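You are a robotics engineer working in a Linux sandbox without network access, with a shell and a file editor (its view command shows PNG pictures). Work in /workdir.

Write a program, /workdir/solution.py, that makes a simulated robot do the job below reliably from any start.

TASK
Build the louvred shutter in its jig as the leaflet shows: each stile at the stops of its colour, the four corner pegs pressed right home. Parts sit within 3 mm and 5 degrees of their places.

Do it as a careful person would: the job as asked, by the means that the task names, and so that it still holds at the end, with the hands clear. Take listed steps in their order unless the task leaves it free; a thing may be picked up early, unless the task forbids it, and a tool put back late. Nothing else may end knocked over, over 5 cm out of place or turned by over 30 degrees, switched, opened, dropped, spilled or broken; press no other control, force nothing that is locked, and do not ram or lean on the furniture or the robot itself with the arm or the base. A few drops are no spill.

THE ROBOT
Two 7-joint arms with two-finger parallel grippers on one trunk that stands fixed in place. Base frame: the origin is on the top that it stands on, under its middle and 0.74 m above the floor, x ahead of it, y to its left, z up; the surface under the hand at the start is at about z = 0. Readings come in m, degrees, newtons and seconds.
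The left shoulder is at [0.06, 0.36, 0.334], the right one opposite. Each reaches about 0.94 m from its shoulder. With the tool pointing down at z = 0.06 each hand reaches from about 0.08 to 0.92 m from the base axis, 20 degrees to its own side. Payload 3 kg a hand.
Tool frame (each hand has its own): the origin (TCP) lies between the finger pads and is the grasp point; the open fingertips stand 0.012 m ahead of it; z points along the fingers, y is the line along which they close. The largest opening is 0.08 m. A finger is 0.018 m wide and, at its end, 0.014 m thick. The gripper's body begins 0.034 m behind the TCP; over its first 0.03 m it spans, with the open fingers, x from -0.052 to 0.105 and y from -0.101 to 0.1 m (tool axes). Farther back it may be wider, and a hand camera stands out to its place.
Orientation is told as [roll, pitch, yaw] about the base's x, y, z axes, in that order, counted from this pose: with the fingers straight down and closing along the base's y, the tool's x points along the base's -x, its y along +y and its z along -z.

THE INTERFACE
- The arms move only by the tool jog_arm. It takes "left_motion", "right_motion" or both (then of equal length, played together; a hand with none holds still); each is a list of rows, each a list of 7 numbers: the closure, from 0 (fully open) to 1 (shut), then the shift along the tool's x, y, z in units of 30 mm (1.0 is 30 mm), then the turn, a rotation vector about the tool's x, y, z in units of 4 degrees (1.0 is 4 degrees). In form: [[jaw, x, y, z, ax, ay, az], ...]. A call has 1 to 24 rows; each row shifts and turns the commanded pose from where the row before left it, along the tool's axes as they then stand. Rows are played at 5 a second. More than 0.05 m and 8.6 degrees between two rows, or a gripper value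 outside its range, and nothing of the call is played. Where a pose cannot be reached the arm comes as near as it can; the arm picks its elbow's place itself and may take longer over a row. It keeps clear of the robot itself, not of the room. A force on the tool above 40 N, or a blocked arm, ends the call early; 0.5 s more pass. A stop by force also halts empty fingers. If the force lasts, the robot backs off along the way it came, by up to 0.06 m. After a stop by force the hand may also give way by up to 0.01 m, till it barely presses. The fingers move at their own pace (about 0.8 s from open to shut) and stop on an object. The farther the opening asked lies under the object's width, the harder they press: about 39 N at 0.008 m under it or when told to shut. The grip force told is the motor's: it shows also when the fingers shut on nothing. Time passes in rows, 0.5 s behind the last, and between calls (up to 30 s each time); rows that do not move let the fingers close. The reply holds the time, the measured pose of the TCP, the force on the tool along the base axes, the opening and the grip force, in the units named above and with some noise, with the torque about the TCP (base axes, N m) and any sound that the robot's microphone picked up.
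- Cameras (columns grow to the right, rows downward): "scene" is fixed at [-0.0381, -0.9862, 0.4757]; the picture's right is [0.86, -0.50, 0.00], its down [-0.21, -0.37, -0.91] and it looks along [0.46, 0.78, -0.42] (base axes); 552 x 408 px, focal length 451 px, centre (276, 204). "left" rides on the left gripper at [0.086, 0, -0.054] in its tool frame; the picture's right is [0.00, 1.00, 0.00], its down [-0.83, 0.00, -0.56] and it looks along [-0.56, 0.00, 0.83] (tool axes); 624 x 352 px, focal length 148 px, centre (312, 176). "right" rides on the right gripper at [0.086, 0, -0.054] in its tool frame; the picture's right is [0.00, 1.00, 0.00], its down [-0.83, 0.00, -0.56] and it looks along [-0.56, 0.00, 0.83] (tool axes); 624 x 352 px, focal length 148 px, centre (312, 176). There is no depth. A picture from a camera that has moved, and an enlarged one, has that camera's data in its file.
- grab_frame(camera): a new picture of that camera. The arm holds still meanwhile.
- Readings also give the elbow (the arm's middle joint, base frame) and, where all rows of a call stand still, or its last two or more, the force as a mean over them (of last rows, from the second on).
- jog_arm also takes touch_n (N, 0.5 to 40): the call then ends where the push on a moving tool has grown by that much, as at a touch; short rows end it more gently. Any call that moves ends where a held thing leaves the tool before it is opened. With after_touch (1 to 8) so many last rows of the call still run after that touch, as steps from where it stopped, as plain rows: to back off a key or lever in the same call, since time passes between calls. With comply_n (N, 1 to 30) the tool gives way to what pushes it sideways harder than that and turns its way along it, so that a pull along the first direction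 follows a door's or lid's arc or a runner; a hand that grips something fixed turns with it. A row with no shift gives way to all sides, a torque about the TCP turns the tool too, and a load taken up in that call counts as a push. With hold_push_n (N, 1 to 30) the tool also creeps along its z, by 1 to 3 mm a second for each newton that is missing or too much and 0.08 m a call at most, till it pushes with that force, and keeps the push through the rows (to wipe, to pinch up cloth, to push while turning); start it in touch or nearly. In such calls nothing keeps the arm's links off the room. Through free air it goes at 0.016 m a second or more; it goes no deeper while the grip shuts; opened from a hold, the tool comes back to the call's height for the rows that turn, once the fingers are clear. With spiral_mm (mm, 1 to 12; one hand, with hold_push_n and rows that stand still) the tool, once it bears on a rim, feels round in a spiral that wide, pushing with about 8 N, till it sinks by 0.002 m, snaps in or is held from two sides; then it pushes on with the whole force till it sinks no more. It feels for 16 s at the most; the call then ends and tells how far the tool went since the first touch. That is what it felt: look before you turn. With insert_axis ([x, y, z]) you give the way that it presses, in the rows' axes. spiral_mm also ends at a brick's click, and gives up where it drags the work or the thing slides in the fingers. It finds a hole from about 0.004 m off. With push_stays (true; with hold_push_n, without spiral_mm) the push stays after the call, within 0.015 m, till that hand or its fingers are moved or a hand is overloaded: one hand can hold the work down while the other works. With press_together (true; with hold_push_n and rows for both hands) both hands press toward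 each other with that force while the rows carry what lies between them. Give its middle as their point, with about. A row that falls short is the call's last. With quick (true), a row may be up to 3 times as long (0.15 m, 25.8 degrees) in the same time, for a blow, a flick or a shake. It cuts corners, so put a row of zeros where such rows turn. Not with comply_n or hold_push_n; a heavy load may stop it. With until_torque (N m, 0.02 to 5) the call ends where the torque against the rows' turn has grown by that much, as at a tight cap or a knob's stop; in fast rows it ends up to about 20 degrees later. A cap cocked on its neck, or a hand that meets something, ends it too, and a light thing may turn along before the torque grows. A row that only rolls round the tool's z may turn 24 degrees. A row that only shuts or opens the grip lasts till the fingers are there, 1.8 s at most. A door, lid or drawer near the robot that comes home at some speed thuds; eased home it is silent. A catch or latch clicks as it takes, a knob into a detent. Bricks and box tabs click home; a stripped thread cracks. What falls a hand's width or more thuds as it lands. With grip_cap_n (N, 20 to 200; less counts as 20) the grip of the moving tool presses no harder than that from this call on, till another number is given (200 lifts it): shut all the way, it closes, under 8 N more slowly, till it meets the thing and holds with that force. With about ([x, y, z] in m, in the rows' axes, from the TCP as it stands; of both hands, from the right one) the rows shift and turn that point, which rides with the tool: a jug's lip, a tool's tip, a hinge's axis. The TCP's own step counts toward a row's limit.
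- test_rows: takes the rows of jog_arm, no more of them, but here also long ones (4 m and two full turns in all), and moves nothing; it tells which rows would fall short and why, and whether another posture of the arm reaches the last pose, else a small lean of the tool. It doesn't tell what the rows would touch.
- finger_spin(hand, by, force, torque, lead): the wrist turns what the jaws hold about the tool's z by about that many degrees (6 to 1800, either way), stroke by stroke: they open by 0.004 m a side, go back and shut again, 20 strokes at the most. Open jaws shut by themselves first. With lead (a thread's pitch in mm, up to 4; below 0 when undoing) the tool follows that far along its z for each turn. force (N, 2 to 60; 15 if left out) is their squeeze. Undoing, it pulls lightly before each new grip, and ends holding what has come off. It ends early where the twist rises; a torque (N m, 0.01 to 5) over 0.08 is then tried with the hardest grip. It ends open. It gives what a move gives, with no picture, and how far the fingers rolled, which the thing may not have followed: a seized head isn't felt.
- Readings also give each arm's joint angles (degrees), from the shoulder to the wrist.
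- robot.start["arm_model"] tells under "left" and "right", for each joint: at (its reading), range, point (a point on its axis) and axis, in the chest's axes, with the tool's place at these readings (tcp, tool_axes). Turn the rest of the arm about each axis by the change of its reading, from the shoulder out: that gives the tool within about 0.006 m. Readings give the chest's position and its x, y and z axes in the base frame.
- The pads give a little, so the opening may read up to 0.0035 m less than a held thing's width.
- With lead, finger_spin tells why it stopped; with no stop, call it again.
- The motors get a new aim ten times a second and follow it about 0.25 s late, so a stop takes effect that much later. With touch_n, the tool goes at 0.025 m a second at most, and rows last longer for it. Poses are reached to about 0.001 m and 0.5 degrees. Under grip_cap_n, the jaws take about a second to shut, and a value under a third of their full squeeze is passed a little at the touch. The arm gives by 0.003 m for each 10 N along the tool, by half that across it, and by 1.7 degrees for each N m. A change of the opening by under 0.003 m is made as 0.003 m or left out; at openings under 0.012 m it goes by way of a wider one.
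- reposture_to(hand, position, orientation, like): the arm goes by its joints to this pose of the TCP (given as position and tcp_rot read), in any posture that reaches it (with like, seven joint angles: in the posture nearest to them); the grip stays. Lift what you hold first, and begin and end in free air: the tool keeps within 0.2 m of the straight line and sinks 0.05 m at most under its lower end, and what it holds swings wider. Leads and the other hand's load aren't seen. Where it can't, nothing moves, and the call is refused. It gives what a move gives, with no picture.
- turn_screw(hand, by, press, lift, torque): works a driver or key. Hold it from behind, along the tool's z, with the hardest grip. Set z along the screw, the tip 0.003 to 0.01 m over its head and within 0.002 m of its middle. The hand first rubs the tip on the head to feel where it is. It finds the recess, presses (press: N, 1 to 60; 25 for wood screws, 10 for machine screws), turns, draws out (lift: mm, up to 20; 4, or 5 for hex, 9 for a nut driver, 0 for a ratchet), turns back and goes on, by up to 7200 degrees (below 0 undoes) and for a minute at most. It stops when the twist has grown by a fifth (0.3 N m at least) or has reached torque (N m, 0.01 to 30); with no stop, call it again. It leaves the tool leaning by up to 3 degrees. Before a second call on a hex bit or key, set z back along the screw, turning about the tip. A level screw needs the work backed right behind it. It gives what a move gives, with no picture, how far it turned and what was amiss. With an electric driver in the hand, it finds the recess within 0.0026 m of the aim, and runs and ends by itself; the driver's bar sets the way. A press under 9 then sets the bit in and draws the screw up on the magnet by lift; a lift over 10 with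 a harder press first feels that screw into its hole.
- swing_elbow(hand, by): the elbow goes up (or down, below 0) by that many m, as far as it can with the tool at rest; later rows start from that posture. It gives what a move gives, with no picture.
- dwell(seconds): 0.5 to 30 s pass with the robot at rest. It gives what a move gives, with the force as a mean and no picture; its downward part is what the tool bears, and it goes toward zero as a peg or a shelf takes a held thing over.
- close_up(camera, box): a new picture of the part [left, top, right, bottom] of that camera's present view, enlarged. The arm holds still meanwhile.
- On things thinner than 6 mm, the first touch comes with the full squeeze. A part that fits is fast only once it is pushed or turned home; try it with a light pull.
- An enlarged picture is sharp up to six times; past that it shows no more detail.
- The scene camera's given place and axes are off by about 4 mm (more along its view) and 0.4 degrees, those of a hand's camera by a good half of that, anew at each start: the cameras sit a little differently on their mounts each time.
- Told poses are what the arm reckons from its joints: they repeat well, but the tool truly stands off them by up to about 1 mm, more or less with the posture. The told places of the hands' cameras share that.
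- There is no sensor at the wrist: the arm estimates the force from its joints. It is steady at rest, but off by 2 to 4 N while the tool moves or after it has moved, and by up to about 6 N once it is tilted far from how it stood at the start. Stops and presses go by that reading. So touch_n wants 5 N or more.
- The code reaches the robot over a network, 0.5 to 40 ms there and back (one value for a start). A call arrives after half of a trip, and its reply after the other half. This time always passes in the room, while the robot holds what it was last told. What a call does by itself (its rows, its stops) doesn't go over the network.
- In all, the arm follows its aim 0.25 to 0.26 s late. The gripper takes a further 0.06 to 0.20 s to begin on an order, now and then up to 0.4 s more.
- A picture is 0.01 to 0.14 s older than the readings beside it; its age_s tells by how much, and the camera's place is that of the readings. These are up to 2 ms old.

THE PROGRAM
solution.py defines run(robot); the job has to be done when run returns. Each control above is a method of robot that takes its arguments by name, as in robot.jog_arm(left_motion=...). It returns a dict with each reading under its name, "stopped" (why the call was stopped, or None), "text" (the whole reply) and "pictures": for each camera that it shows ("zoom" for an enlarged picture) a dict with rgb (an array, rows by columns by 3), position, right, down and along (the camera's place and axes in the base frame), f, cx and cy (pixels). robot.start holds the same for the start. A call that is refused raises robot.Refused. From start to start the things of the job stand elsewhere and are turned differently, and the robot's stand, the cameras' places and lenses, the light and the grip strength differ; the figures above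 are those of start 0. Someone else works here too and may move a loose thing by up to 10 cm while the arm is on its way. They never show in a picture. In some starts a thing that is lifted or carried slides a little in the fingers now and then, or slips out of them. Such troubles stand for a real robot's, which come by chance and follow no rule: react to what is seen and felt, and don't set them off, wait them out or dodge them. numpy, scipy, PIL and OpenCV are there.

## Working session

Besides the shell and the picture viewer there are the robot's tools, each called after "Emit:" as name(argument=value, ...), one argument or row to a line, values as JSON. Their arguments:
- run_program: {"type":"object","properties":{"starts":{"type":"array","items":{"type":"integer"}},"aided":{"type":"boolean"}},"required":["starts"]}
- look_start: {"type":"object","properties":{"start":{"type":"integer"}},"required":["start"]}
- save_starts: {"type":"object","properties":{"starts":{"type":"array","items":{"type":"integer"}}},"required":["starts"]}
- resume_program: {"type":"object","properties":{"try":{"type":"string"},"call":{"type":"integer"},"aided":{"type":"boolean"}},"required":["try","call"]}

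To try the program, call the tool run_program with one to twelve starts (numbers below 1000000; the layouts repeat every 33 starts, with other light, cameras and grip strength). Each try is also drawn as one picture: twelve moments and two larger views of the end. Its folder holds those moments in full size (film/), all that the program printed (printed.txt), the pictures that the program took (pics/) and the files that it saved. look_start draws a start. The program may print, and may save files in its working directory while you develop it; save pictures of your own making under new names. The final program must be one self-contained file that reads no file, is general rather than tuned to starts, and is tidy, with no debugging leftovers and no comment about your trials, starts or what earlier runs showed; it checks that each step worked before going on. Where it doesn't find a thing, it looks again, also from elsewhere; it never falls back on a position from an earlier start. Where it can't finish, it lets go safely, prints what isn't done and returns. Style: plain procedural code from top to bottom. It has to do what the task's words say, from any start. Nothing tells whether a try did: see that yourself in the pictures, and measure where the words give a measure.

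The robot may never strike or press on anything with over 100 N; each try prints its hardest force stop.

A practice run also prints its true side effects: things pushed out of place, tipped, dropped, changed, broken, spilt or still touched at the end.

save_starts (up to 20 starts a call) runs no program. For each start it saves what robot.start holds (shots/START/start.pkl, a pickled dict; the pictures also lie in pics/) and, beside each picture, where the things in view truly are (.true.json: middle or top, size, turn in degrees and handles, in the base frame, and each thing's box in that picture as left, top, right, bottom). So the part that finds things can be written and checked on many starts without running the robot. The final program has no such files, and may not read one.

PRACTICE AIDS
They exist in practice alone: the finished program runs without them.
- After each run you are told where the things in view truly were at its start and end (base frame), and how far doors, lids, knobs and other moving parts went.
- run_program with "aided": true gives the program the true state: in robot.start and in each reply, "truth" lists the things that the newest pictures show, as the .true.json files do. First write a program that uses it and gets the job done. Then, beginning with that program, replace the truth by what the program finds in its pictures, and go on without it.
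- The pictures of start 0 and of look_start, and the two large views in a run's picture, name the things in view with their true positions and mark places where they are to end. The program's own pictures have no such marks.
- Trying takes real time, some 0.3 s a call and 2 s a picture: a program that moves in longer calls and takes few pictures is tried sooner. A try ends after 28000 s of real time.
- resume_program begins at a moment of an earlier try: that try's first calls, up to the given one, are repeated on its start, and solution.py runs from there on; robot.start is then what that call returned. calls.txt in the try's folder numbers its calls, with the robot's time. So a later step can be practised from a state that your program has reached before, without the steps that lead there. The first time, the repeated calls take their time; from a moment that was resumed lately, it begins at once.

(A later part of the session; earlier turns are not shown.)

```bash
cd /workdir && cat src/40_motion.py src/50_planning.py
```

```text
# ---------------------------------------------------------------- moving and looking

def note(reply):
    NOW.update({name: value for name, value in reply.items() if name != "pictures"})
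    return reply


def tool_pose(hand):
    return shift(*NOW[hand + "_position"]) @ turn("xyz", NOW[hand + "_tcp_rot"]) @ DOWN


def pointing(place, yaw=0.0, pitch=0.0):
    return shift(*place) @ turn("z", yaw) @ turn("y", pitch) @ DOWN


def eased(count):
    """Shares of a way that starts and ends gently, with no step over 1 / count."""
    if count <= 1:
        return [1.0]
    steps = np.r_[0.3, 0.7, np.ones(max(0, int(np.ceil(count)) - 2)), 0.7, 0.3]
    return np.cumsum(steps) / steps.sum()


def straight(start, end, step):
    distance, angle = apart(start, end)
    change = difference(start, end)
    return [nudged(start, change * share) for share in eased(max(distance / step, angle / min(7.0, 600 * step)))]


def play(robot, hand, poses, **options):
    """Take the tool through these poses, one to a row. Gives why it was stopped, or None."""
    for first in range(0, len(poses), 24):
        rows = []
        for pose in poses[first:first + 24]:
            step = inverse(AIM[hand]) @ pose
            spin = Rotation.from_matrix(step[:3, :3]).as_rotvec(degrees=True)
            rows.append(np.r_[1 - JAWS[hand] / WIDE, step[:3, 3] / 0.03, spin / 4].tolist())
            AIM[hand] = pose
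        try:
            stopped = note(robot.jog_arm(**{hand + "_motion": rows}, **options))["stopped"]
        except robot.Refused:
            stopped = "refused"
        distance, angle = apart(AIM[hand], tool_pose(hand))
        if stopped or distance > 0.005 + 0.0006 * np.linalg.norm(NOW[hand + "_force"]) or angle > 3:
            AIM[hand] = tool_pose(hand)
            return stopped or FELL_SHORT
    return None


def move(robot, hand, goal, step=0.03, **options):
    return play(robot, hand, straight(AIM[hand], goal, step) + [goal] * 2, **options)


def settle(robot, hand, goal, tries=4):
    """Trim away what the arm falls short of the goal in free air."""
    move(robot, hand, goal, 0.01)
    for _ in range(tries):
        distance, angle = apart(tool_pose(hand), goal)
        if distance < 0.00045 and angle < 0.3 or distance > 0.005:
            break
        AIM[hand] = nudged(goal, 0.8 * difference(goal, tool_pose(hand)))
        move(robot, hand, goal)
    return apart(tool_pose(hand), goal)[0] < 0.002


def set_jaws(robot, hand, opening):
    """Open or shut the fingers; a stop by force halts them, so they are told again."""
    JAWS[hand] = opening
    for _ in range(3):
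        if not play(robot, hand, [AIM[hand]] * 4):
            break


def holds(hand):
    return not JAWS[hand] and -0.004 < NOW[hand + "_opening"] - SPAN.get(hand, WIDE) < 0.002


def picture(robot, hand, points=None, most=6.0):
    """A picture from this hand, enlarged so that it just holds the given points of the base frame."""
    box = [0, 0, 624, 352]
    if points is not None:
        local = apply(inverse(tool_pose(hand) @ LENS[hand]["mount"] @ MOUNT[hand]), np.atleast_2d(points))
        spots = pixels(LENS[hand], local).clip(0, (624, 352))
        low, high = spots.min(0) - 3, spots.max(0) + 3
        half = np.array([312, 176]) * np.clip(((high - low) / (624, 352)).max(), 1 / most, 1)
        middle = ((low + high) / 2).clip(half, (624, 352) - half)
        box = np.round(np.r_[middle - half, middle + half]).astype(int).tolist()
    shot = note(robot.close_up(camera=hand, box=box))["pictures"]["zoom"]
    return as_view(hand, shot)


def as_view(hand, shot):
    told = shift(*shot["position"])
    told[:3, :3] = Rotation.from_matrix(np.c_[shot["right"], shot["down"], shot["along"]]).as_matrix()
    return dict(hand=hand, told=told, f=shot["f"], centre=np.array([shot["cx"], shot["cy"]]) - 0.5,
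                image=cv2.GaussianBlur(np.float32(shot["rgb"] * GAIN.get(hand, 1)), (0, 0), 0.7),
                tool=tool_pose(hand), opening=NOW[hand + "_opening"])


def wake(robot):
    note(robot.start)
    for hand in ("left", "right"):
        view = as_view(hand, robot.grab_frame(camera=hand)["pictures"][hand])
        LENS[hand] = dict(f=view["f"], centre=view["centre"], mount=inverse(view["tool"]) @ view["told"])
        white = np.median(view["image"][315:345, 200:420], axis=(0, 1))
        GAIN[hand] = white.mean() / white
        AIM[hand], JAWS[hand], MOUNT[hand] = tool_pose(hand), WIDE, np.eye(4)


# ---------------------------------------------------------------- keeping clear and within reach

def hand_points(opening):
    """Points on the outside of the fingers, the gripper, its camera and the wrist, in the tool's frame."""
    half = opening / 2
    points = [(x, half + y, z) for y in (0.001, 0.0055, 0.01, 0.0145)
              for x, z in ((0.002, 0.012), (0.006, 0.012), (0.009, 0.009), (0.009, -0.007))]
    points += [(0.011, half + 0.02, -0.018), (0.011, half + 0.026, -0.03)]
    points += [(0.016, y, -0.036) for y in np.linspace(0, 0.092, 9)]
    points += [(0.016, 0.098, -0.04), (0.018, 0.101, -0.047), (0.02, 0.101, -0.07), (0.02, 0.104, -0.12)]
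    points = [(a * x, b * y, z) for x, y, z in points for a in (-1, 1) for b in (-1, 1)]
    points += [(x, y, z) for y in (-0.02, 0, 0.02)
               for x, z in ((-0.052, -0.046), (-0.052, -0.085), (0.074, -0.058), (0.09, -0.048), (0.107, -0.068))]
    points += [(radius * np.cos(a), radius * np.sin(a), z) for a in np.arange(8) * np.pi / 4
               for radius, z in ((0.09, -0.13), (0.06, -0.2), (0.06, -0.29))]
    return np.array(points)


def hand_solids(tool, opening):
    solids = gripper_solids(opening, 0)[1:]
    solids += [block((-0.021, -0.104, -0.12), (0.021, 0.104, -0.036)),
               block((-0.052, -0.02, -0.09), (0.107, 0.02, -0.046)),
               block((-0.075, -0.075, -0.3), (0.075, 0.075, -0.1))]
    return placed(solids, tool)


def giver_solids(part):
    """The hand that holds the part, if any does."""
    if not part["hand"]:
        return []
    grip = inverse(part["held"])
    return hand_solids(part["pose"] @ grip, span(part, grip))


def solids_of(parts):
    return [solid for part in parts for solid in placed(MODELS[part["kind"]]["solids"], part["pose"])]


def surroundings(*without):
    return FIXED + solids_of(part for part in PARTS if not any(part is other for other in without))


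def polar(hand, pose):
    """Radius, bearing and height of the tool about the shoulder, its unwrapped yaw, and its lean."""
    x, y, _ = pose[:3, 3] - SHOULDER[hand]
    bearing = np.degrees(np.arctan2(y, x))
    upright = pose @ DOWN
    yaw = np.degrees(np.arctan2(upright[1, 0] - upright[0, 1], upright[0, 0] + upright[1, 1]))
    middle = bearing - 45 * SIDE[hand]
    yaw = middle + (yaw - middle + 180) % 360 - 180
    lean = Rotation.from_matrix((turn("z", -yaw) @ upright)[:3, :3]).as_rotvec()
    return np.r_[np.hypot(x, y), bearing, pose[2, 3], yaw, lean]


def from_polar(hand, place):
    radius, bearing, z, yaw = place[:4]
    x, y = SHOULDER[hand][:2] + radius * np.array([np.cos(np.radians(bearing)), np.sin(np.radians(bearing))])
    return twist([x, y, z, 0, 0, np.radians(yaw)]) @ twist(np.r_[0, 0, 0, place[4:]]) @ DOWN


def reachable(hand, pose):
    """Whether the arm takes this pose with its elbow up: not folded, stretched, twisted or across the trunk."""
    inward = SHOULDER[hand] - apply(pose, (0, 0, -0.207))
    toward = inward * (1, 1, 0) - pose[:3, 2] * (pose[:2, 2] @ inward[:2])
    stretch = np.linalg.norm(inward - 0.088 * toward / np.linalg.norm(toward))
    _, bearing, _, yaw = polar(hand, pose)[:4]
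    across = inward[1] * SIDE[hand]
    return (0.224 < stretch < 0.69 and abs(yaw - bearing + 45 * SIDE[hand]) < 152
            and (across < 0.25 or -inward[0] > 0.23 * across))


def route(hand, start, goal, step, swing, rise, bulge, window):
    """A way round the shoulder: raised, bulged outward, swinging and turning within windows of its length."""
    first, last = polar(hand, start), polar(hand, goal)
    shares = np.linspace(0, 1, 61)
    places = first + shares[:, None] * (last - first)
    places[:, 3:] = first[3:] + ramp(shares, *window)[:, None] * (last - first)[3:]
    places[:, 1] = first[1] + ramp(shares, *swing) * (last - first)[1]
    places[:, 0] += bulge * np.sin(np.pi * shares)
    if rise is not None:
        places[:, 2] = max(first[2], last[2]) + rise
        places = np.vstack([first, places, last])
    change = np.diff(places, axis=0)
    distance = np.linalg.norm(change[:, :3] * [1, np.radians(places[:, 0].max()), 1], axis=1)
    angle = np.hypot(change[:, 3], np.degrees(np.linalg.norm(change[:, 4:], axis=1)))
    rows = np.r_[0, np.cumsum(np.maximum(distance / step, angle / (190 * step)) + 1e-9)]
    return [from_polar(hand, [np.interp(share * rows[-1], rows, column) for column in places.T])
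            for share in eased(rows[-1])]


def travel(robot, hand, goal, load=None, tries=2):
    """Take the hand, and the part that it carries, to the goal by a free way. Gives why it failed, or None."""
    points, step = hand_points(max(JAWS[hand], NOW[hand + "_opening"])), 0.04
    if load:
        points, step = np.vstack([points, apply(load["held"], MODELS[load["kind"]]["hull"])]), 0.025
    solids = surroundings(load) + hand_solids(tool_pose(OTHER[hand]), NOW[OTHER[hand] + "_opening"])
    wanted = min([0.012] + [clearance(apply(pose, points), solids) - 0.001 for pose in (AIM[hand], goal)])
    best, room = None, min(0.002, wanted)
    windows = ((0, 1), (0, 0.6), (0.4, 1))
    for manner in itertools.product(windows, (None, 0, 0.03, 0.08, 0.16), (0, 0.04, -0.05, 0.08, -0.11), windows):
        poses = route(hand, AIM[hand], goal, step, *manner)
        gap = clearance(np.vstack([apply(pose, points) for pose in poses]), solids)
        if gap >= room and all(reachable(hand, pose) for pose in poses[2:-2]):
            best, room = poses, gap
            if gap >= wanted:
                break
    if best is None:
        return "no free way"
    stopped = play(robot, hand, best + [goal] * 2)
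    return travel(robot, hand, goal, load, tries - 1) if stopped == FELL_SHORT and tries > 1 else stopped


def unwind(robot, hand, load=None):
    """Bring the arm back to its easy posture, in free air, once it has wound itself up."""
    upper_arm, forearm = np.abs(NOW[hand + "_joint angles"])[[2, 4]]
    place = [0.4, 0.36 * SIDE[hand], 0.2]
    if upper_arm < 30 and forearm < 120:
        return
    if travel(robot, hand, pointing(place, 0, 15), load) in (None, FELL_SHORT) and AIM[hand][2, 3] > 0.17:
        with contextlib.suppress(robot.Refused):
            note(robot.reposture_to(hand=hand, position=place, orientation=[0, 15, 0], like=[0, -15, 0, 155, 0, 56, 0]))
        AIM[hand] = tool_pose(hand)


def park(robot, hand):
    goal = pointing((0.42, 0.52 * SIDE[hand], 0.32), 0, 15)
    if apart(AIM[hand], goal)[0] > 0.02:
        unwind(robot, hand)
        travel(robot, hand, goal)


def make_room(robot, hand):
    if not holds(OTHER[hand]):
        park(robot, OTHER[hand])


def approach(robot, hand, goal, opening):
    """Bring the empty hand to the goal, with the other one out of the way. Tells whether it got there."""
    make_room(robot, hand)
    unwind(robot, hand)
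    JAWS[hand] = opening
    return not travel(robot, hand, goal)


def viewpoints(hand, target, distance, yaws, pitches):
    """Those poses, with the hand's camera that far from the target and aimed at it, that are free and within reach."""
    poses = [pointing((0, 0, 0), yaw, pitch) for yaw in yaws for pitch in pitches]
    poses = [shift(*(target - apply(pose @ LENS[hand]["mount"], (0, 0, distance)))) @ pose for pose in poses]
    return [pose for pose in poses
            if reachable(hand, pose) and clearance(apply(pose, hand_points(WIDE)), surroundings()) > 0.025]


def look_from(robot, hand, target, distance, yaw=0.0, pitch=34.0):
    """Point the hand's camera at the target from that far, at about that pitch. Tells whether it got there."""
    make_room(robot, hand)
    poses = viewpoints(hand, target, distance, [yaw], np.arange(pitch, -12, -6))
    return bool(poses) and not travel(robot, hand, poses[0])


def look_round(robot, hand, points, distance):
    """Pictures of these points from three sides that lie far apart."""
    def spanned(poses):
        a, b, c = [(pose @ LENS[hand]["mount"])[:3, 3] for pose in poses]
        return np.linalg.norm(np.cross(b - a, c - a))

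    make_room(robot, hand)
    unwind(robot, hand)
    poses = viewpoints(hand, np.mean(points, 0), distance, range(-120, 121, 30), (6, 20, 34, 50))
    return [picture(robot, hand, points) for pose in max(itertools.combinations(poses, 3), key=spanned, default=poses)
            if not travel(robot, hand, pose)]


def middle_of(kind):
    return shift(z=MODELS[kind]["size"][2] / 2)


def between_pads(part):
    """The pose that the pads will give the part, rolled upright about its upper edge, and the way to lift it."""
    if part["hand"]:
        return part["pose"], (part["pose"] @ part["lie"])[:3, 2]
    height = np.abs(MODELS[part["kind"]]["size"] @ part["lie"][:3, 2])
    top = part["pose"] @ middle_of(part["kind"]) @ part["lie"] @ shift(z=max(0.0, height / 2 - 0.004))
    roll, pitch, yaw = Rotation.from_matrix(top[:3, :3]).as_euler("xyz", degrees=True)
    level = shift(*top[:3, 3]) @ turn("xyz", (np.clip(roll, -15, 15) * (abs(roll) > 8), pitch * part["fallen"], yaw))
    return level @ inverse(top) @ part["pose"], level[:3, 2]


def next_lies(part):
    """The sides by which the other hand can take a part over; each handing over rolls it by a quarter turn."""
    return FLANKS if part["lie"] is INVERTED else [UPRIGHT]


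def meetings(hand, part, grip):
    """Poses in which this hand can hold out a part that isn't upright, with its next side toward the other hand."""
    kind, poses, slant = part["kind"], [], np.eye(4)
    for lie, sign in itertools.product(next_lies(part), (1, -1) if MODELS[kind]["period"] == 180 else (1,)):
        sides = [-grip[:3, 2], sign * lie[:3, 2]]
        slant[:3, :3] = Rotation.align_vectors([(0, SIDE[hand], 1), (0, -SIDE[hand], 1)], sides)[0].as_matrix()
        poses += [shift(0.38, 0, 0.2) @ turn("z", swing) @ turn("y", 20) @ slant @ inverse(middle_of(kind))
                  for swing in (0, -30, 30)]
    return poses


def held_out(part, hand, pose, tool):
    """The part, in this pose and in that hand, as the other hand finds it: with its next side free."""
    part = dict(part, hand=hand, **topmost(part["kind"], pose, next_lies(part)))
    return dict(part, held=inverse(tool) @ part["pose"])


def grip_options(part, seat):
    """All grips within reach, the easiest first: (hand, grip, way, the tool's pose at taking and at giving)."""
    kind, tipped = part["kind"], part["lie"] is not UPRIGHT
    height, offsets = (SIDE_GRIPS if tipped else GRIPS)[kind]
    frame = middle_of(kind) @ part["lie"] if tipped else UPRIGHT
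    yaws = range(0, 360, 30) if kind == "peg" and not tipped else (0, 180)
    pose, up = between_pads(part)
    options = []
    for hand, offset, yaw, pitch in itertools.product(SIDE, offsets, yaws, (0, 6, 12, 18, 22, 26, 30, -6, -12, -17)):
        grip = frame @ pointing((offset, 0, height + 0.004 * np.sin(np.radians(abs(pitch)))), yaw, pitch)
        taking = pose @ grip
        if hand == part["hand"] or not all(reachable(hand, shift(*(up * rise)) @ taking) for rise in (0, 0.04, 0.08)):
            continue
        for way in meetings(hand, part, grip) if tipped else MODELS[kind]["turns"]:
            giving = way @ grip if tipped else entry(kind, JIG[hand] @ seat) @ way @ grip
            if all(reachable(hand, shift(z=rise) @ giving) for rise in (0, 0.06)):
                first, last = polar(hand, taking), polar(hand, giving)
                rolls = [abs(place[3] - place[1] + 30 * SIDE[hand]) for place in (first, last)]
                cost = abs(offset) / 0.02 + max(pitch / 15, -pitch / 6) + (rolls[0] + 1.5 * rolls[1]) / 120
                cost += 10 * first[0] + (3 * abs(way[0, 2] + giving[0, 2]) if tipped else 40 * abs(way[1, 2]))
                options.append((cost, (hand, grip, way, taking, giving)))
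    return [option for _, option in sorted(options, key=lambda item: item[0])]


def room_for(tool, opening, away, solids):
    """The hand's clearance in this pose and just off it."""
    points = apply(tool, hand_points(opening))
    return clearance(np.vstack([points + rise * np.array(away) for rise in (0.001, 0.012, 0.024)]), solids)


def choose_grip(part, seat):
    """The hand, the tool's pose in the part's frame and the part's turn in its seat; None if nothing fits.

    For a part that isn't upright, the pose in which it is to be handed over stands for the turn.
    """
    solids, beside, up = surroundings(part) + RACKS, giver_solids(part), between_pads(part)[1]
    best, room = None, -0.002
    for hand, grip, way, taking, giving in grip_options(part, seat):
        gap = min(room_for(taking, span(part, grip) + 0.012, up, solids + beside),
                  room_for(giving, span(part, grip) + 0.007, (0, 0, 1), solids))
        if gap < room + 0.0003 or blocked(taking):
            continue
        if part["lie"] is UPRIGHT or choose_grip(held_out(part, hand, way, giving), seat):
            best, room = (hand, grip, way), gap
            if gap > (0.015 if beside else 0.002):
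                break
    return best


def blocked(tool):
    """Whether a grip in about this pose has already failed."""
    return any(np.less(apart(tool, other), (0.008, 25)).all() for other in BLOCKED)


def span(part, grip):
    return np.linalg.norm(grip[:3, 1] * MODELS[part["kind"]]["size"])


def choose_pinch(part):
    """Any way to get hold of a fallen part: the hand, the tool's pose, the way up and the opening; or None.

    The pads turn what lies aslant between them into line; a peg may also be held by its ends.
    """
    kind, solids = part["kind"], surroundings(part) + RACKS
    size = np.abs(MODELS[kind]["size"] @ part["lie"][:3, :3])
    if kind == "peg":
        ways = [(abs(slant - 90) / 40 + 100 * abs(x), turn("z", slant) @ shift(x))
                for slant in range(0, 180, 10) for x in (0, -0.005, 0.005)]
    else:
        ways = [(abs(roll) / 20 + 4 * abs(share), turn("x", roll) @ shift(share * size[0]))
                for roll in range(-75, 76, 15) for share in (0, -0.15, 0.15, -0.3, 0.3, -0.43, 0.43)]
    options = []
    for (cost, way), yaw, pitch, hand in itertools.product(ways, (0, 180), (0, 8, 16, 26, -8, -20), SIDE):
        frame = part["pose"] @ middle_of(kind) @ part["lie"] @ way
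        tool, up = frame @ pointing((0, 0, 0.01), yaw, pitch), frame[:3, 2]
        opening = size @ np.abs(way[:3, 1]) + 0.012
        if all(reachable(hand, shift(*up * rise) @ tool) for rise in (0, 0.08)) and not blocked(tool):
            points = np.vstack([apply(tool, hand_points(opening)) + rise * up for rise in (0.002, 0.014, 0.026)])
            gap = min(clearance(points, solids), 0.005)
            if min(gap, points[:, 2].min()) > -0.001:
                options.append((cost + abs(pitch) / 30 - 500 * gap, hand, tool, up, opening))
    return min(options, key=lambda option: option[0])[1:] if options else None


def sliding_way(part, seat):
    """The shortest row of poses through which the part can be slid to where a hand can take it, or None."""
    start = shift(*(part["pose"] @ middle_of(part["kind"]))[:3, 3]) @ turn("z", heading(part["pose"] @ part["lie"]))
    own = inverse(start) @ part["pose"]
    rim = apply(shift(z=0.004) @ own, MODELS[part["kind"]]["hull"])
    solids = [solid for solid in surroundings(part) + RACKS if clearance(start[None, :3, 3], [solid]) < 0.3]
    room = min(0.0, clearance(apply(start, rim), solids)) - 0.0005
    steps = [shift(x) @ turn("z", angle) for angle in (0, -4, 4) for x in (0.012, -0.012)]
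    steps += [shift(y=0.006), shift(y=-0.006)]
    ways, seen, tried = [[start]], set(), set()
    for way in itertools.islice(ways, 4000):
        for pose in [way[-1] @ step for step in steps]:
            place = np.array([pose[0, 3] / 0.006, pose[1, 3] / 0.006, heading(pose) / 8])
            cell, patch = tuple(place.round()), tuple((place / 4).round())
            if cell in seen or abs(pose[1, 3]) > 0.58 or clearance(apply(pose, rim), solids) < room:
                continue
            seen.add(cell)
            ways.append(way + [pose])
            if patch not in tried and all(choose_grip(dict(part, pose=end @ own), seat) for end in ways[-1][-3::2]):
                return ways[-1]
            tried.add(patch)
    return None


def entry(kind, seat):
    """Where a part is let go: a slat steeply in the mouths of its grooves, anything else in its seat."""
    if kind != "slat":
        return seat
    return seat @ shift(z=GROOVE_LENGTH - 0.0055) @ turn("x", SLAT_TILT - GROOVE_SLANT) @ shift(z=-0.003)
```

```bash
cd /workdir && cat src/60_finding.py
```

```text
# ---------------------------------------------------------------- finding things

def hull_of(part):
    return apply(part["pose"], MODELS[part["kind"]]["hull"])


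def find_jig(robot):
    for target in ((0.37, 0.0), (0.45, 0.15), (0.45, -0.15)):
        if look_from(robot, "left", (*target, 0), 0.42):
            views = [picture(robot, "left")]
            for pose, _ in scan(views, MODELS["jig"], (0.15, 0.6, -0.3, 0.3), range(-45, 46, 2), 0.003, 2):
                pose, backing = fit(views, MODELS["jig"], pose, (0.02, 0.02, 0.005, 0.3, 0.3, 5), (0.01, 0.006, 0.004))
                if backing > 0.6:
                    return pose
    return None


def find_leaflet(robot, jig):
    for aside in (0.0, 0.15, -0.15):
        if look_from(robot, "left", apply(jig, (0.2, aside, 0.05)), 0.36, pitch=10):
            views = [picture(robot, "left")]
            for pose, score in scan(views, MODELS["leaflet"], (0.3, 0.8, -0.4, 0.4), range(-30, 31, 2), 0.003, 1):
                pose, _ = fit(views, MODELS["leaflet"], pose, ON_TOP, (0.008, 0.004, 0.003), surroundings())
                if score > 0.4:
                    return pose
    return None


def calibrate(robot, hand, guess):
    """Fit the camera's place on its mount, and the jig's pose, to pictures of the jig from all round."""
    model, views, x = MODELS["jig"], [], np.zeros(12)
    spread = np.r_[0.01, 0.01, 0.001, 0.001, 0.001, 0.05, [0.003] * 3, [0.005] * 3]

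    def relative(x, view):
        return inverse(view["told"] @ twist(x[6:])) @ guess @ twist(x[:6])

    for distance, yaw, pitch in ((0.33, 0, 38), (0.24, 70, 0), (0.27, 165, 15), (0.24, 90, 38), (0.24, 0, 0)):
        if not look_from(robot, hand, guess[:3, 3], distance, -yaw * SIDE[hand], pitch):
            continue
        views += [picture(robot, hand, apply(guess, corners((-0.135, y), (0.135, 0), STOPS))) for y in (-0.19, 0.19)]
        for reach in (0.008, 0.004, 0.002, 0.001):
            matches = [match_edges(view, model, guess @ twist(x[:6]), [], reach) for view in views]
            matches = [match for match in matches if match]
            x = adjust(matches, relative, x, spread, reach)
            MOUNT[hand], JIG[hand] = twist(x[6:]), guess @ twist(x[:6])
    return len(views) >= 6 and support(matches, JIG[hand]) > 0.55


def missing(kind):
    return sum(name == kind for name, _ in SEATS) - sum(part["kind"] == kind for part in PARTS)


def model_of(part):
    return MODELS["flat slat" if part["kind"] == "slat" and part["lie"] is not UPRIGHT else part["kind"]]


def new_part(kind, pose):
    """lie: which side is up; fallen: it has left its first place; hand: what holds it; seat: which one it fills."""
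    return dict(kind=kind, pose=pose, lie=UPRIGHT, fallen=False, hand=None, seat=None)


def spot(robot, hand, kinds, area):
    """Note the parts of these kinds that the hand's camera sees and that aren't known yet."""
    wide = picture(robot, hand, corners(area[::2], area[1::2], 0.02))
    for kind in kinds:
        model, thin = MODELS[kind], kind in ("slat", "peg")
        if not missing(kind):
            continue
        yaws = np.arange(0, model["period"], 1.0 if thin else 2.5)
        for pose, score in scan([wide], model, area, yaws, 0.0015 if thin else 0.003, 10, model.get("level", 0.0)):
            part = new_part(kind, pose)
            if score < (0.5 if thin else 0.3) or not missing(kind) or taken(part):
                continue
            views = [picture(robot, hand, hull_of(part))]
            reaches = (0.003, 0.002, 0.001) if thin else (0.008, 0.004, 0.002, 0.001)
            part["pose"], backing = fit(views, model, pose, ON_TOP, reaches, screens(part))
            if backing > 0.55 and in_sight(views[0], hull_of(part), []).mean() > 0.8 and not taken(part):
                PARTS.append(part)


def topmost(kind, pose, lies):
    """Of the poses that look alike and of these sides, the two that face upward most."""
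    alike, lie = max(itertools.product(MODELS[kind]["alike"], lies), key=lambda pair: (pose @ pair[0] @ pair[1])[2, 2])
    return dict(pose=pose @ middle_of(kind) @ alike @ inverse(middle_of(kind)), lie=lie)


def fallen_part(kind, pose):
    lies = [UPRIGHT, turn("y", 90)] if kind == "peg" else [UPRIGHT] + FLANKS + [INVERTED] * ("stile" in kind)
    return dict(new_part(kind, pose), fallen=True, **topmost(kind, pose, lies))


def strays(views, colour, area):
    """Clouds of points, the largest first, that show this colour from all sides though no known part explains it."""
    grid = np.moveaxis(np.mgrid[area[0]:area[1]:0.003, area[2]:area[3]:0.003, 0.002:0.12:0.003], 0, 3)
    coloured = np.array([sample(colour_map(view, colour), project(view, grid).reshape(len(grid), -1, 2)).ravel() > 0
                         for view in views])
    likely = coloured.sum(0) >= 2
    points, votes = grid.reshape(-1, 3)[likely], 0
    similar = solids_of(part for part in PARTS if MODELS[part["kind"]]["colour"] == colour)
    for view, matching in zip(views, coloured[:, likely]):
        eye = camera(view)[:3, 3]
        explained = hidden(2 * points - eye, eye, [solid + (0, 0, 0, 0.002) for solid in similar])
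        votes = votes + in_sight(view, points, surroundings()) * np.where(matching, np.where(explained, 0.5, 1), -2)
    likely[likely] = votes >= 2
    labels, _ = ndimage.label(likely.reshape(grid.shape[:3]), np.ones((3, 3, 3)))
    sizes = np.bincount(labels.ravel())
    return [grid[labels == label] for label in np.argsort(-sizes) if label and sizes[label] > 15]


def fallen_guesses(views, kind, area):
    """Poses in which a part of this kind may lie: as it was laid out, or along any stray streak of its colour."""
    model, length = MODELS[kind], max(MODELS[kind]["size"])
    laid_out = scan(views, model, area, range(0, model["period"], 2), 0.002, 8, model.get("level", 0.0))
    guesses = [pose for pose, _ in laid_out if not taken(new_part(kind, pose))][:2]
    streaks = []
    for cloud in strays(views, model["colour"], np.add(area, np.multiply(length / 2, (-1, 1, -1, 1)))):
        middle = cloud.mean(0)
        axis = np.linalg.eigh(np.cov(cloud.T))[1][:, -1]
        low, high = np.percentile((cloud - middle) @ axis, (0.5, 99.5))
        pose = shift(*middle) @ turn("yz", np.degrees([-np.arcsin(axis[2]), np.arctan2(axis[1], axis[0])]))
        places = [(low + high) / 2] if high - low > 0.95 * length else [low + length / 2, high - length / 2]
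        if 0.4 * length < high - low < 1.4 * length:
            streaks.append([pose @ shift(x, 0, z) for x in places for z in (0, -0.008)])
    along = (turn("y", 90) if kind == "peg" else UPRIGHT) @ inverse(middle_of(kind))
    ends = (0,) if model["period"] == 180 else (0, 180)
    return guesses + [pose @ turn("xz", angles) @ along
                      for poses in streaks[:3] for pose in poses for angles in itertools.product(model["rolls"], ends)]


def rests(part):
    """Whether the part lies on the bench or on something known, rather than under the bench or in mid air."""
    lowest = hull_of(part)[:, 2].min()
    return lowest > -0.004 and min(lowest, clearance(hull_of(part), surroundings() + RACKS)) < 0.01


def best_fit(views, kind, guesses, reaches, roll=20):
    """The part as it fits the pictures best, in a place that is free, and its support."""
    spread = (0.02, 0.02, 0.02, roll, 20, 20)
    fits = [fit(views, model_of(fallen_part(kind, guess)), guess, spread, reaches, surroundings()) for guess in guesses]
    parts = [(fallen_part(kind, pose), backing) for pose, backing in fits]
    possible = [(part, backing) for part, backing in parts if not taken(part) and rests(part)]
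    return max(possible, key=lambda item: item[1], default=(None, 0.0))


def end_for_end(part, pose):
    middle = middle_of(part["kind"]) @ part["lie"]
    return pose @ middle @ turn("z", 180) @ inverse(middle)


def check_peg(views, part):
    """Turn a lying peg end for end if its outline tapers at the head. Tells whether it has a peg's colour."""
    axis = apply(part["pose"], [(0, 0, z) for z in np.linspace(-0.004, 0.064, 136)])
    widths, tapers = [], []
    for view in views:
        across = np.cross(part["pose"][:3, 2], camera(view)[:3, 3] - axis[0])
        strip = axis[:, None] + np.linspace(-0.006, 0.006, 25)[:, None] * across / np.linalg.norm(across)
        width = sample(colour_map(view, "peg"), project(view, strip)).clip(0).mean(1)
        share = ramp(width, 0, np.median(width) + 1e-6)
        widths.append(width.mean())
        tapers.append(share[:28] @ (1 - share[:28]) - share[-28:] @ (1 - share[-28:]))
    if part["lie"] is not UPRIGHT and np.median(tapers) < 0:
        part["pose"] = end_for_end(part, part["pose"])
    return np.median(widths) > 0.2


def spot_fallen(robot, hand, kind, x, y):
    """Look round this place for a part that may lie on its side, aslant or on top of other things."""
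    area, reach = (x - 0.14, x + 0.14, y - 0.14, y + 0.14), max(MODELS[kind]["size"]) / 4
    views = look_round(robot, hand, corners(area[::2], area[1::2], 0.02, -reach), 0.33)
    if len(views) < 2:
        return
    part, backing = best_fit(views, kind, fallen_guesses(views, kind, area), (0.008, 0.005, 0.003, 0.0015))
    if backing < 0.3:
        return
    near = look_round(robot, hand, np.vstack([hull_of(part) + margin for margin in (-0.012, 0.012)]), 0.2 + reach)
    views, level = (near + views)[:4], between_pads(part)[0]
    flat = model_of(part) is MODELS["flat slat"] and apart(level, part["pose"])[1] < 8
    guesses = [shift(z=z) @ end for pose in ([level] if flat else [level, part["pose"]])
               for end in (pose, end_for_end(part, pose)) for z in (0, -0.003, 0.003)]
    part, backing = best_fit(views, kind, guesses, (0.003, 0.0015, 0.001, 0.0007), 0.2 if flat else 20)
    if backing > 0.45 and (kind != "peg" or check_peg(views, part)):
        PARTS.append(part)


def racked(part):
    return "holder" in MODELS[part["kind"]] and part["lie"] is UPRIGHT


def screens(part):
    """What may hide the part: the things round it, and the holder in which a slat or peg stands."""
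    holder = [block((-1, -1, 0), (1, 1, HOLDERS))] if racked(part) and not part["fallen"] else []
    return surroundings(part) + holder + giver_solids(part)


def taken(part):
    """Whether a known thing already fills the part's place."""
    core = [(x, 0, z) for x in (-0.3, -0.1, 0.1, 0.3) for z in (0.06, 0.5, 0.9)]
    return clearance(apply(part["pose"], np.multiply(core, MODELS[part["kind"]]["size"])), surroundings()) < 0


def survey(robot, stations):
    for hand, x, y in stations:
        kinds = [kind for kind in GRIPS if missing(kind)]
        if kinds and look_from(robot, hand, (x + 0.04, y, 0), 0.4):
            spot(robot, hand, kinds, (x - 0.2, x + 0.2, y - 0.27, y + 0.27))


def search(robot, part):
    """Forget where the part and its loose neighbours were, and look for them: near by first, then everywhere."""
    x, y, _ = part["pose"][:3, 3]
    PARTS[:] = [other for other in PARTS if other is not part]
    hand = "left" if y > 0.1 else "right"
    JAWS.update(left=WIDE, right=WIDE)
    if part["fallen"] or racked(part):
        spot_fallen(robot, hand, part["kind"], x, y)
    if missing(part["kind"]):
        PARTS[:] = [other for other in PARTS
                    if other["seat"] is not None or apart(other["pose"], part["pose"])[0] > 0.12]
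        survey(robot, [(hand, x, y), (hand, x + 0.08, y - 0.1 * SIDE[hand])] + STATIONS)


def comb(robot, kind):
    """Look all over the bench for a missing part, however it may lie. Tells whether one turned up."""
    count = missing(kind)
    survey(robot, STATIONS)
    for hand, x, y in sorted(STATIONS, key=lambda station: station[0] == "left"):
        if missing(kind) == count > 0:
            spot_fallen(robot, hand, kind, x, y)
    return missing(kind) < count


def find_everything(robot):
    for hand in SIDE:
        SHOULDER[hand] = np.add(NOW["chest position"], robot.start["arm_model"][hand]["point"][0])
        column = block((-0.2, -0.075, 0), (0.075, 0.075, 0.42))
        cut = block((-0.2, -0.2, 0), (0.075, 0.075, 0.42))
        FIXED.extend(placed([np.vstack([column, placed([cut], turn("z", -45))[0]])], shift(*SHOULDER[hand][:2])))
        move(robot, hand, shift(z=max(0.0, 0.34 - AIM[hand][2, 3])) @ AIM[hand])
    FIXED.append(block((BENCH_DEPTH, -2, 0), (2, 2, 2)))
    jig = find_jig(robot)
    if jig is None:
        return "the jig wasn't found"
    leaflet = find_leaflet(robot, jig)
    if leaflet is not None:
        FIXED.extend(placed(MODELS["leaflet"]["solids"], leaflet))
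    for hand in SIDE:
        if not calibrate(robot, hand, jig):
            return "the jig couldn't be measured"
        if hand == "left":
            FIXED.extend(placed(MODELS["jig"]["solids"], JIG[hand]))
        survey(robot, [station for station in STATIONS[:5] if station[0] == hand])
    survey(robot, STATIONS[5:])
    for part in PARTS:
        RACKS.extend(placed(MODELS[part["kind"]].get("holder", []), part["pose"]))
        HOMES.extend((part["kind"], part["pose"] @ turn("z", angle)) for angle in (0, 180))
    return None
```

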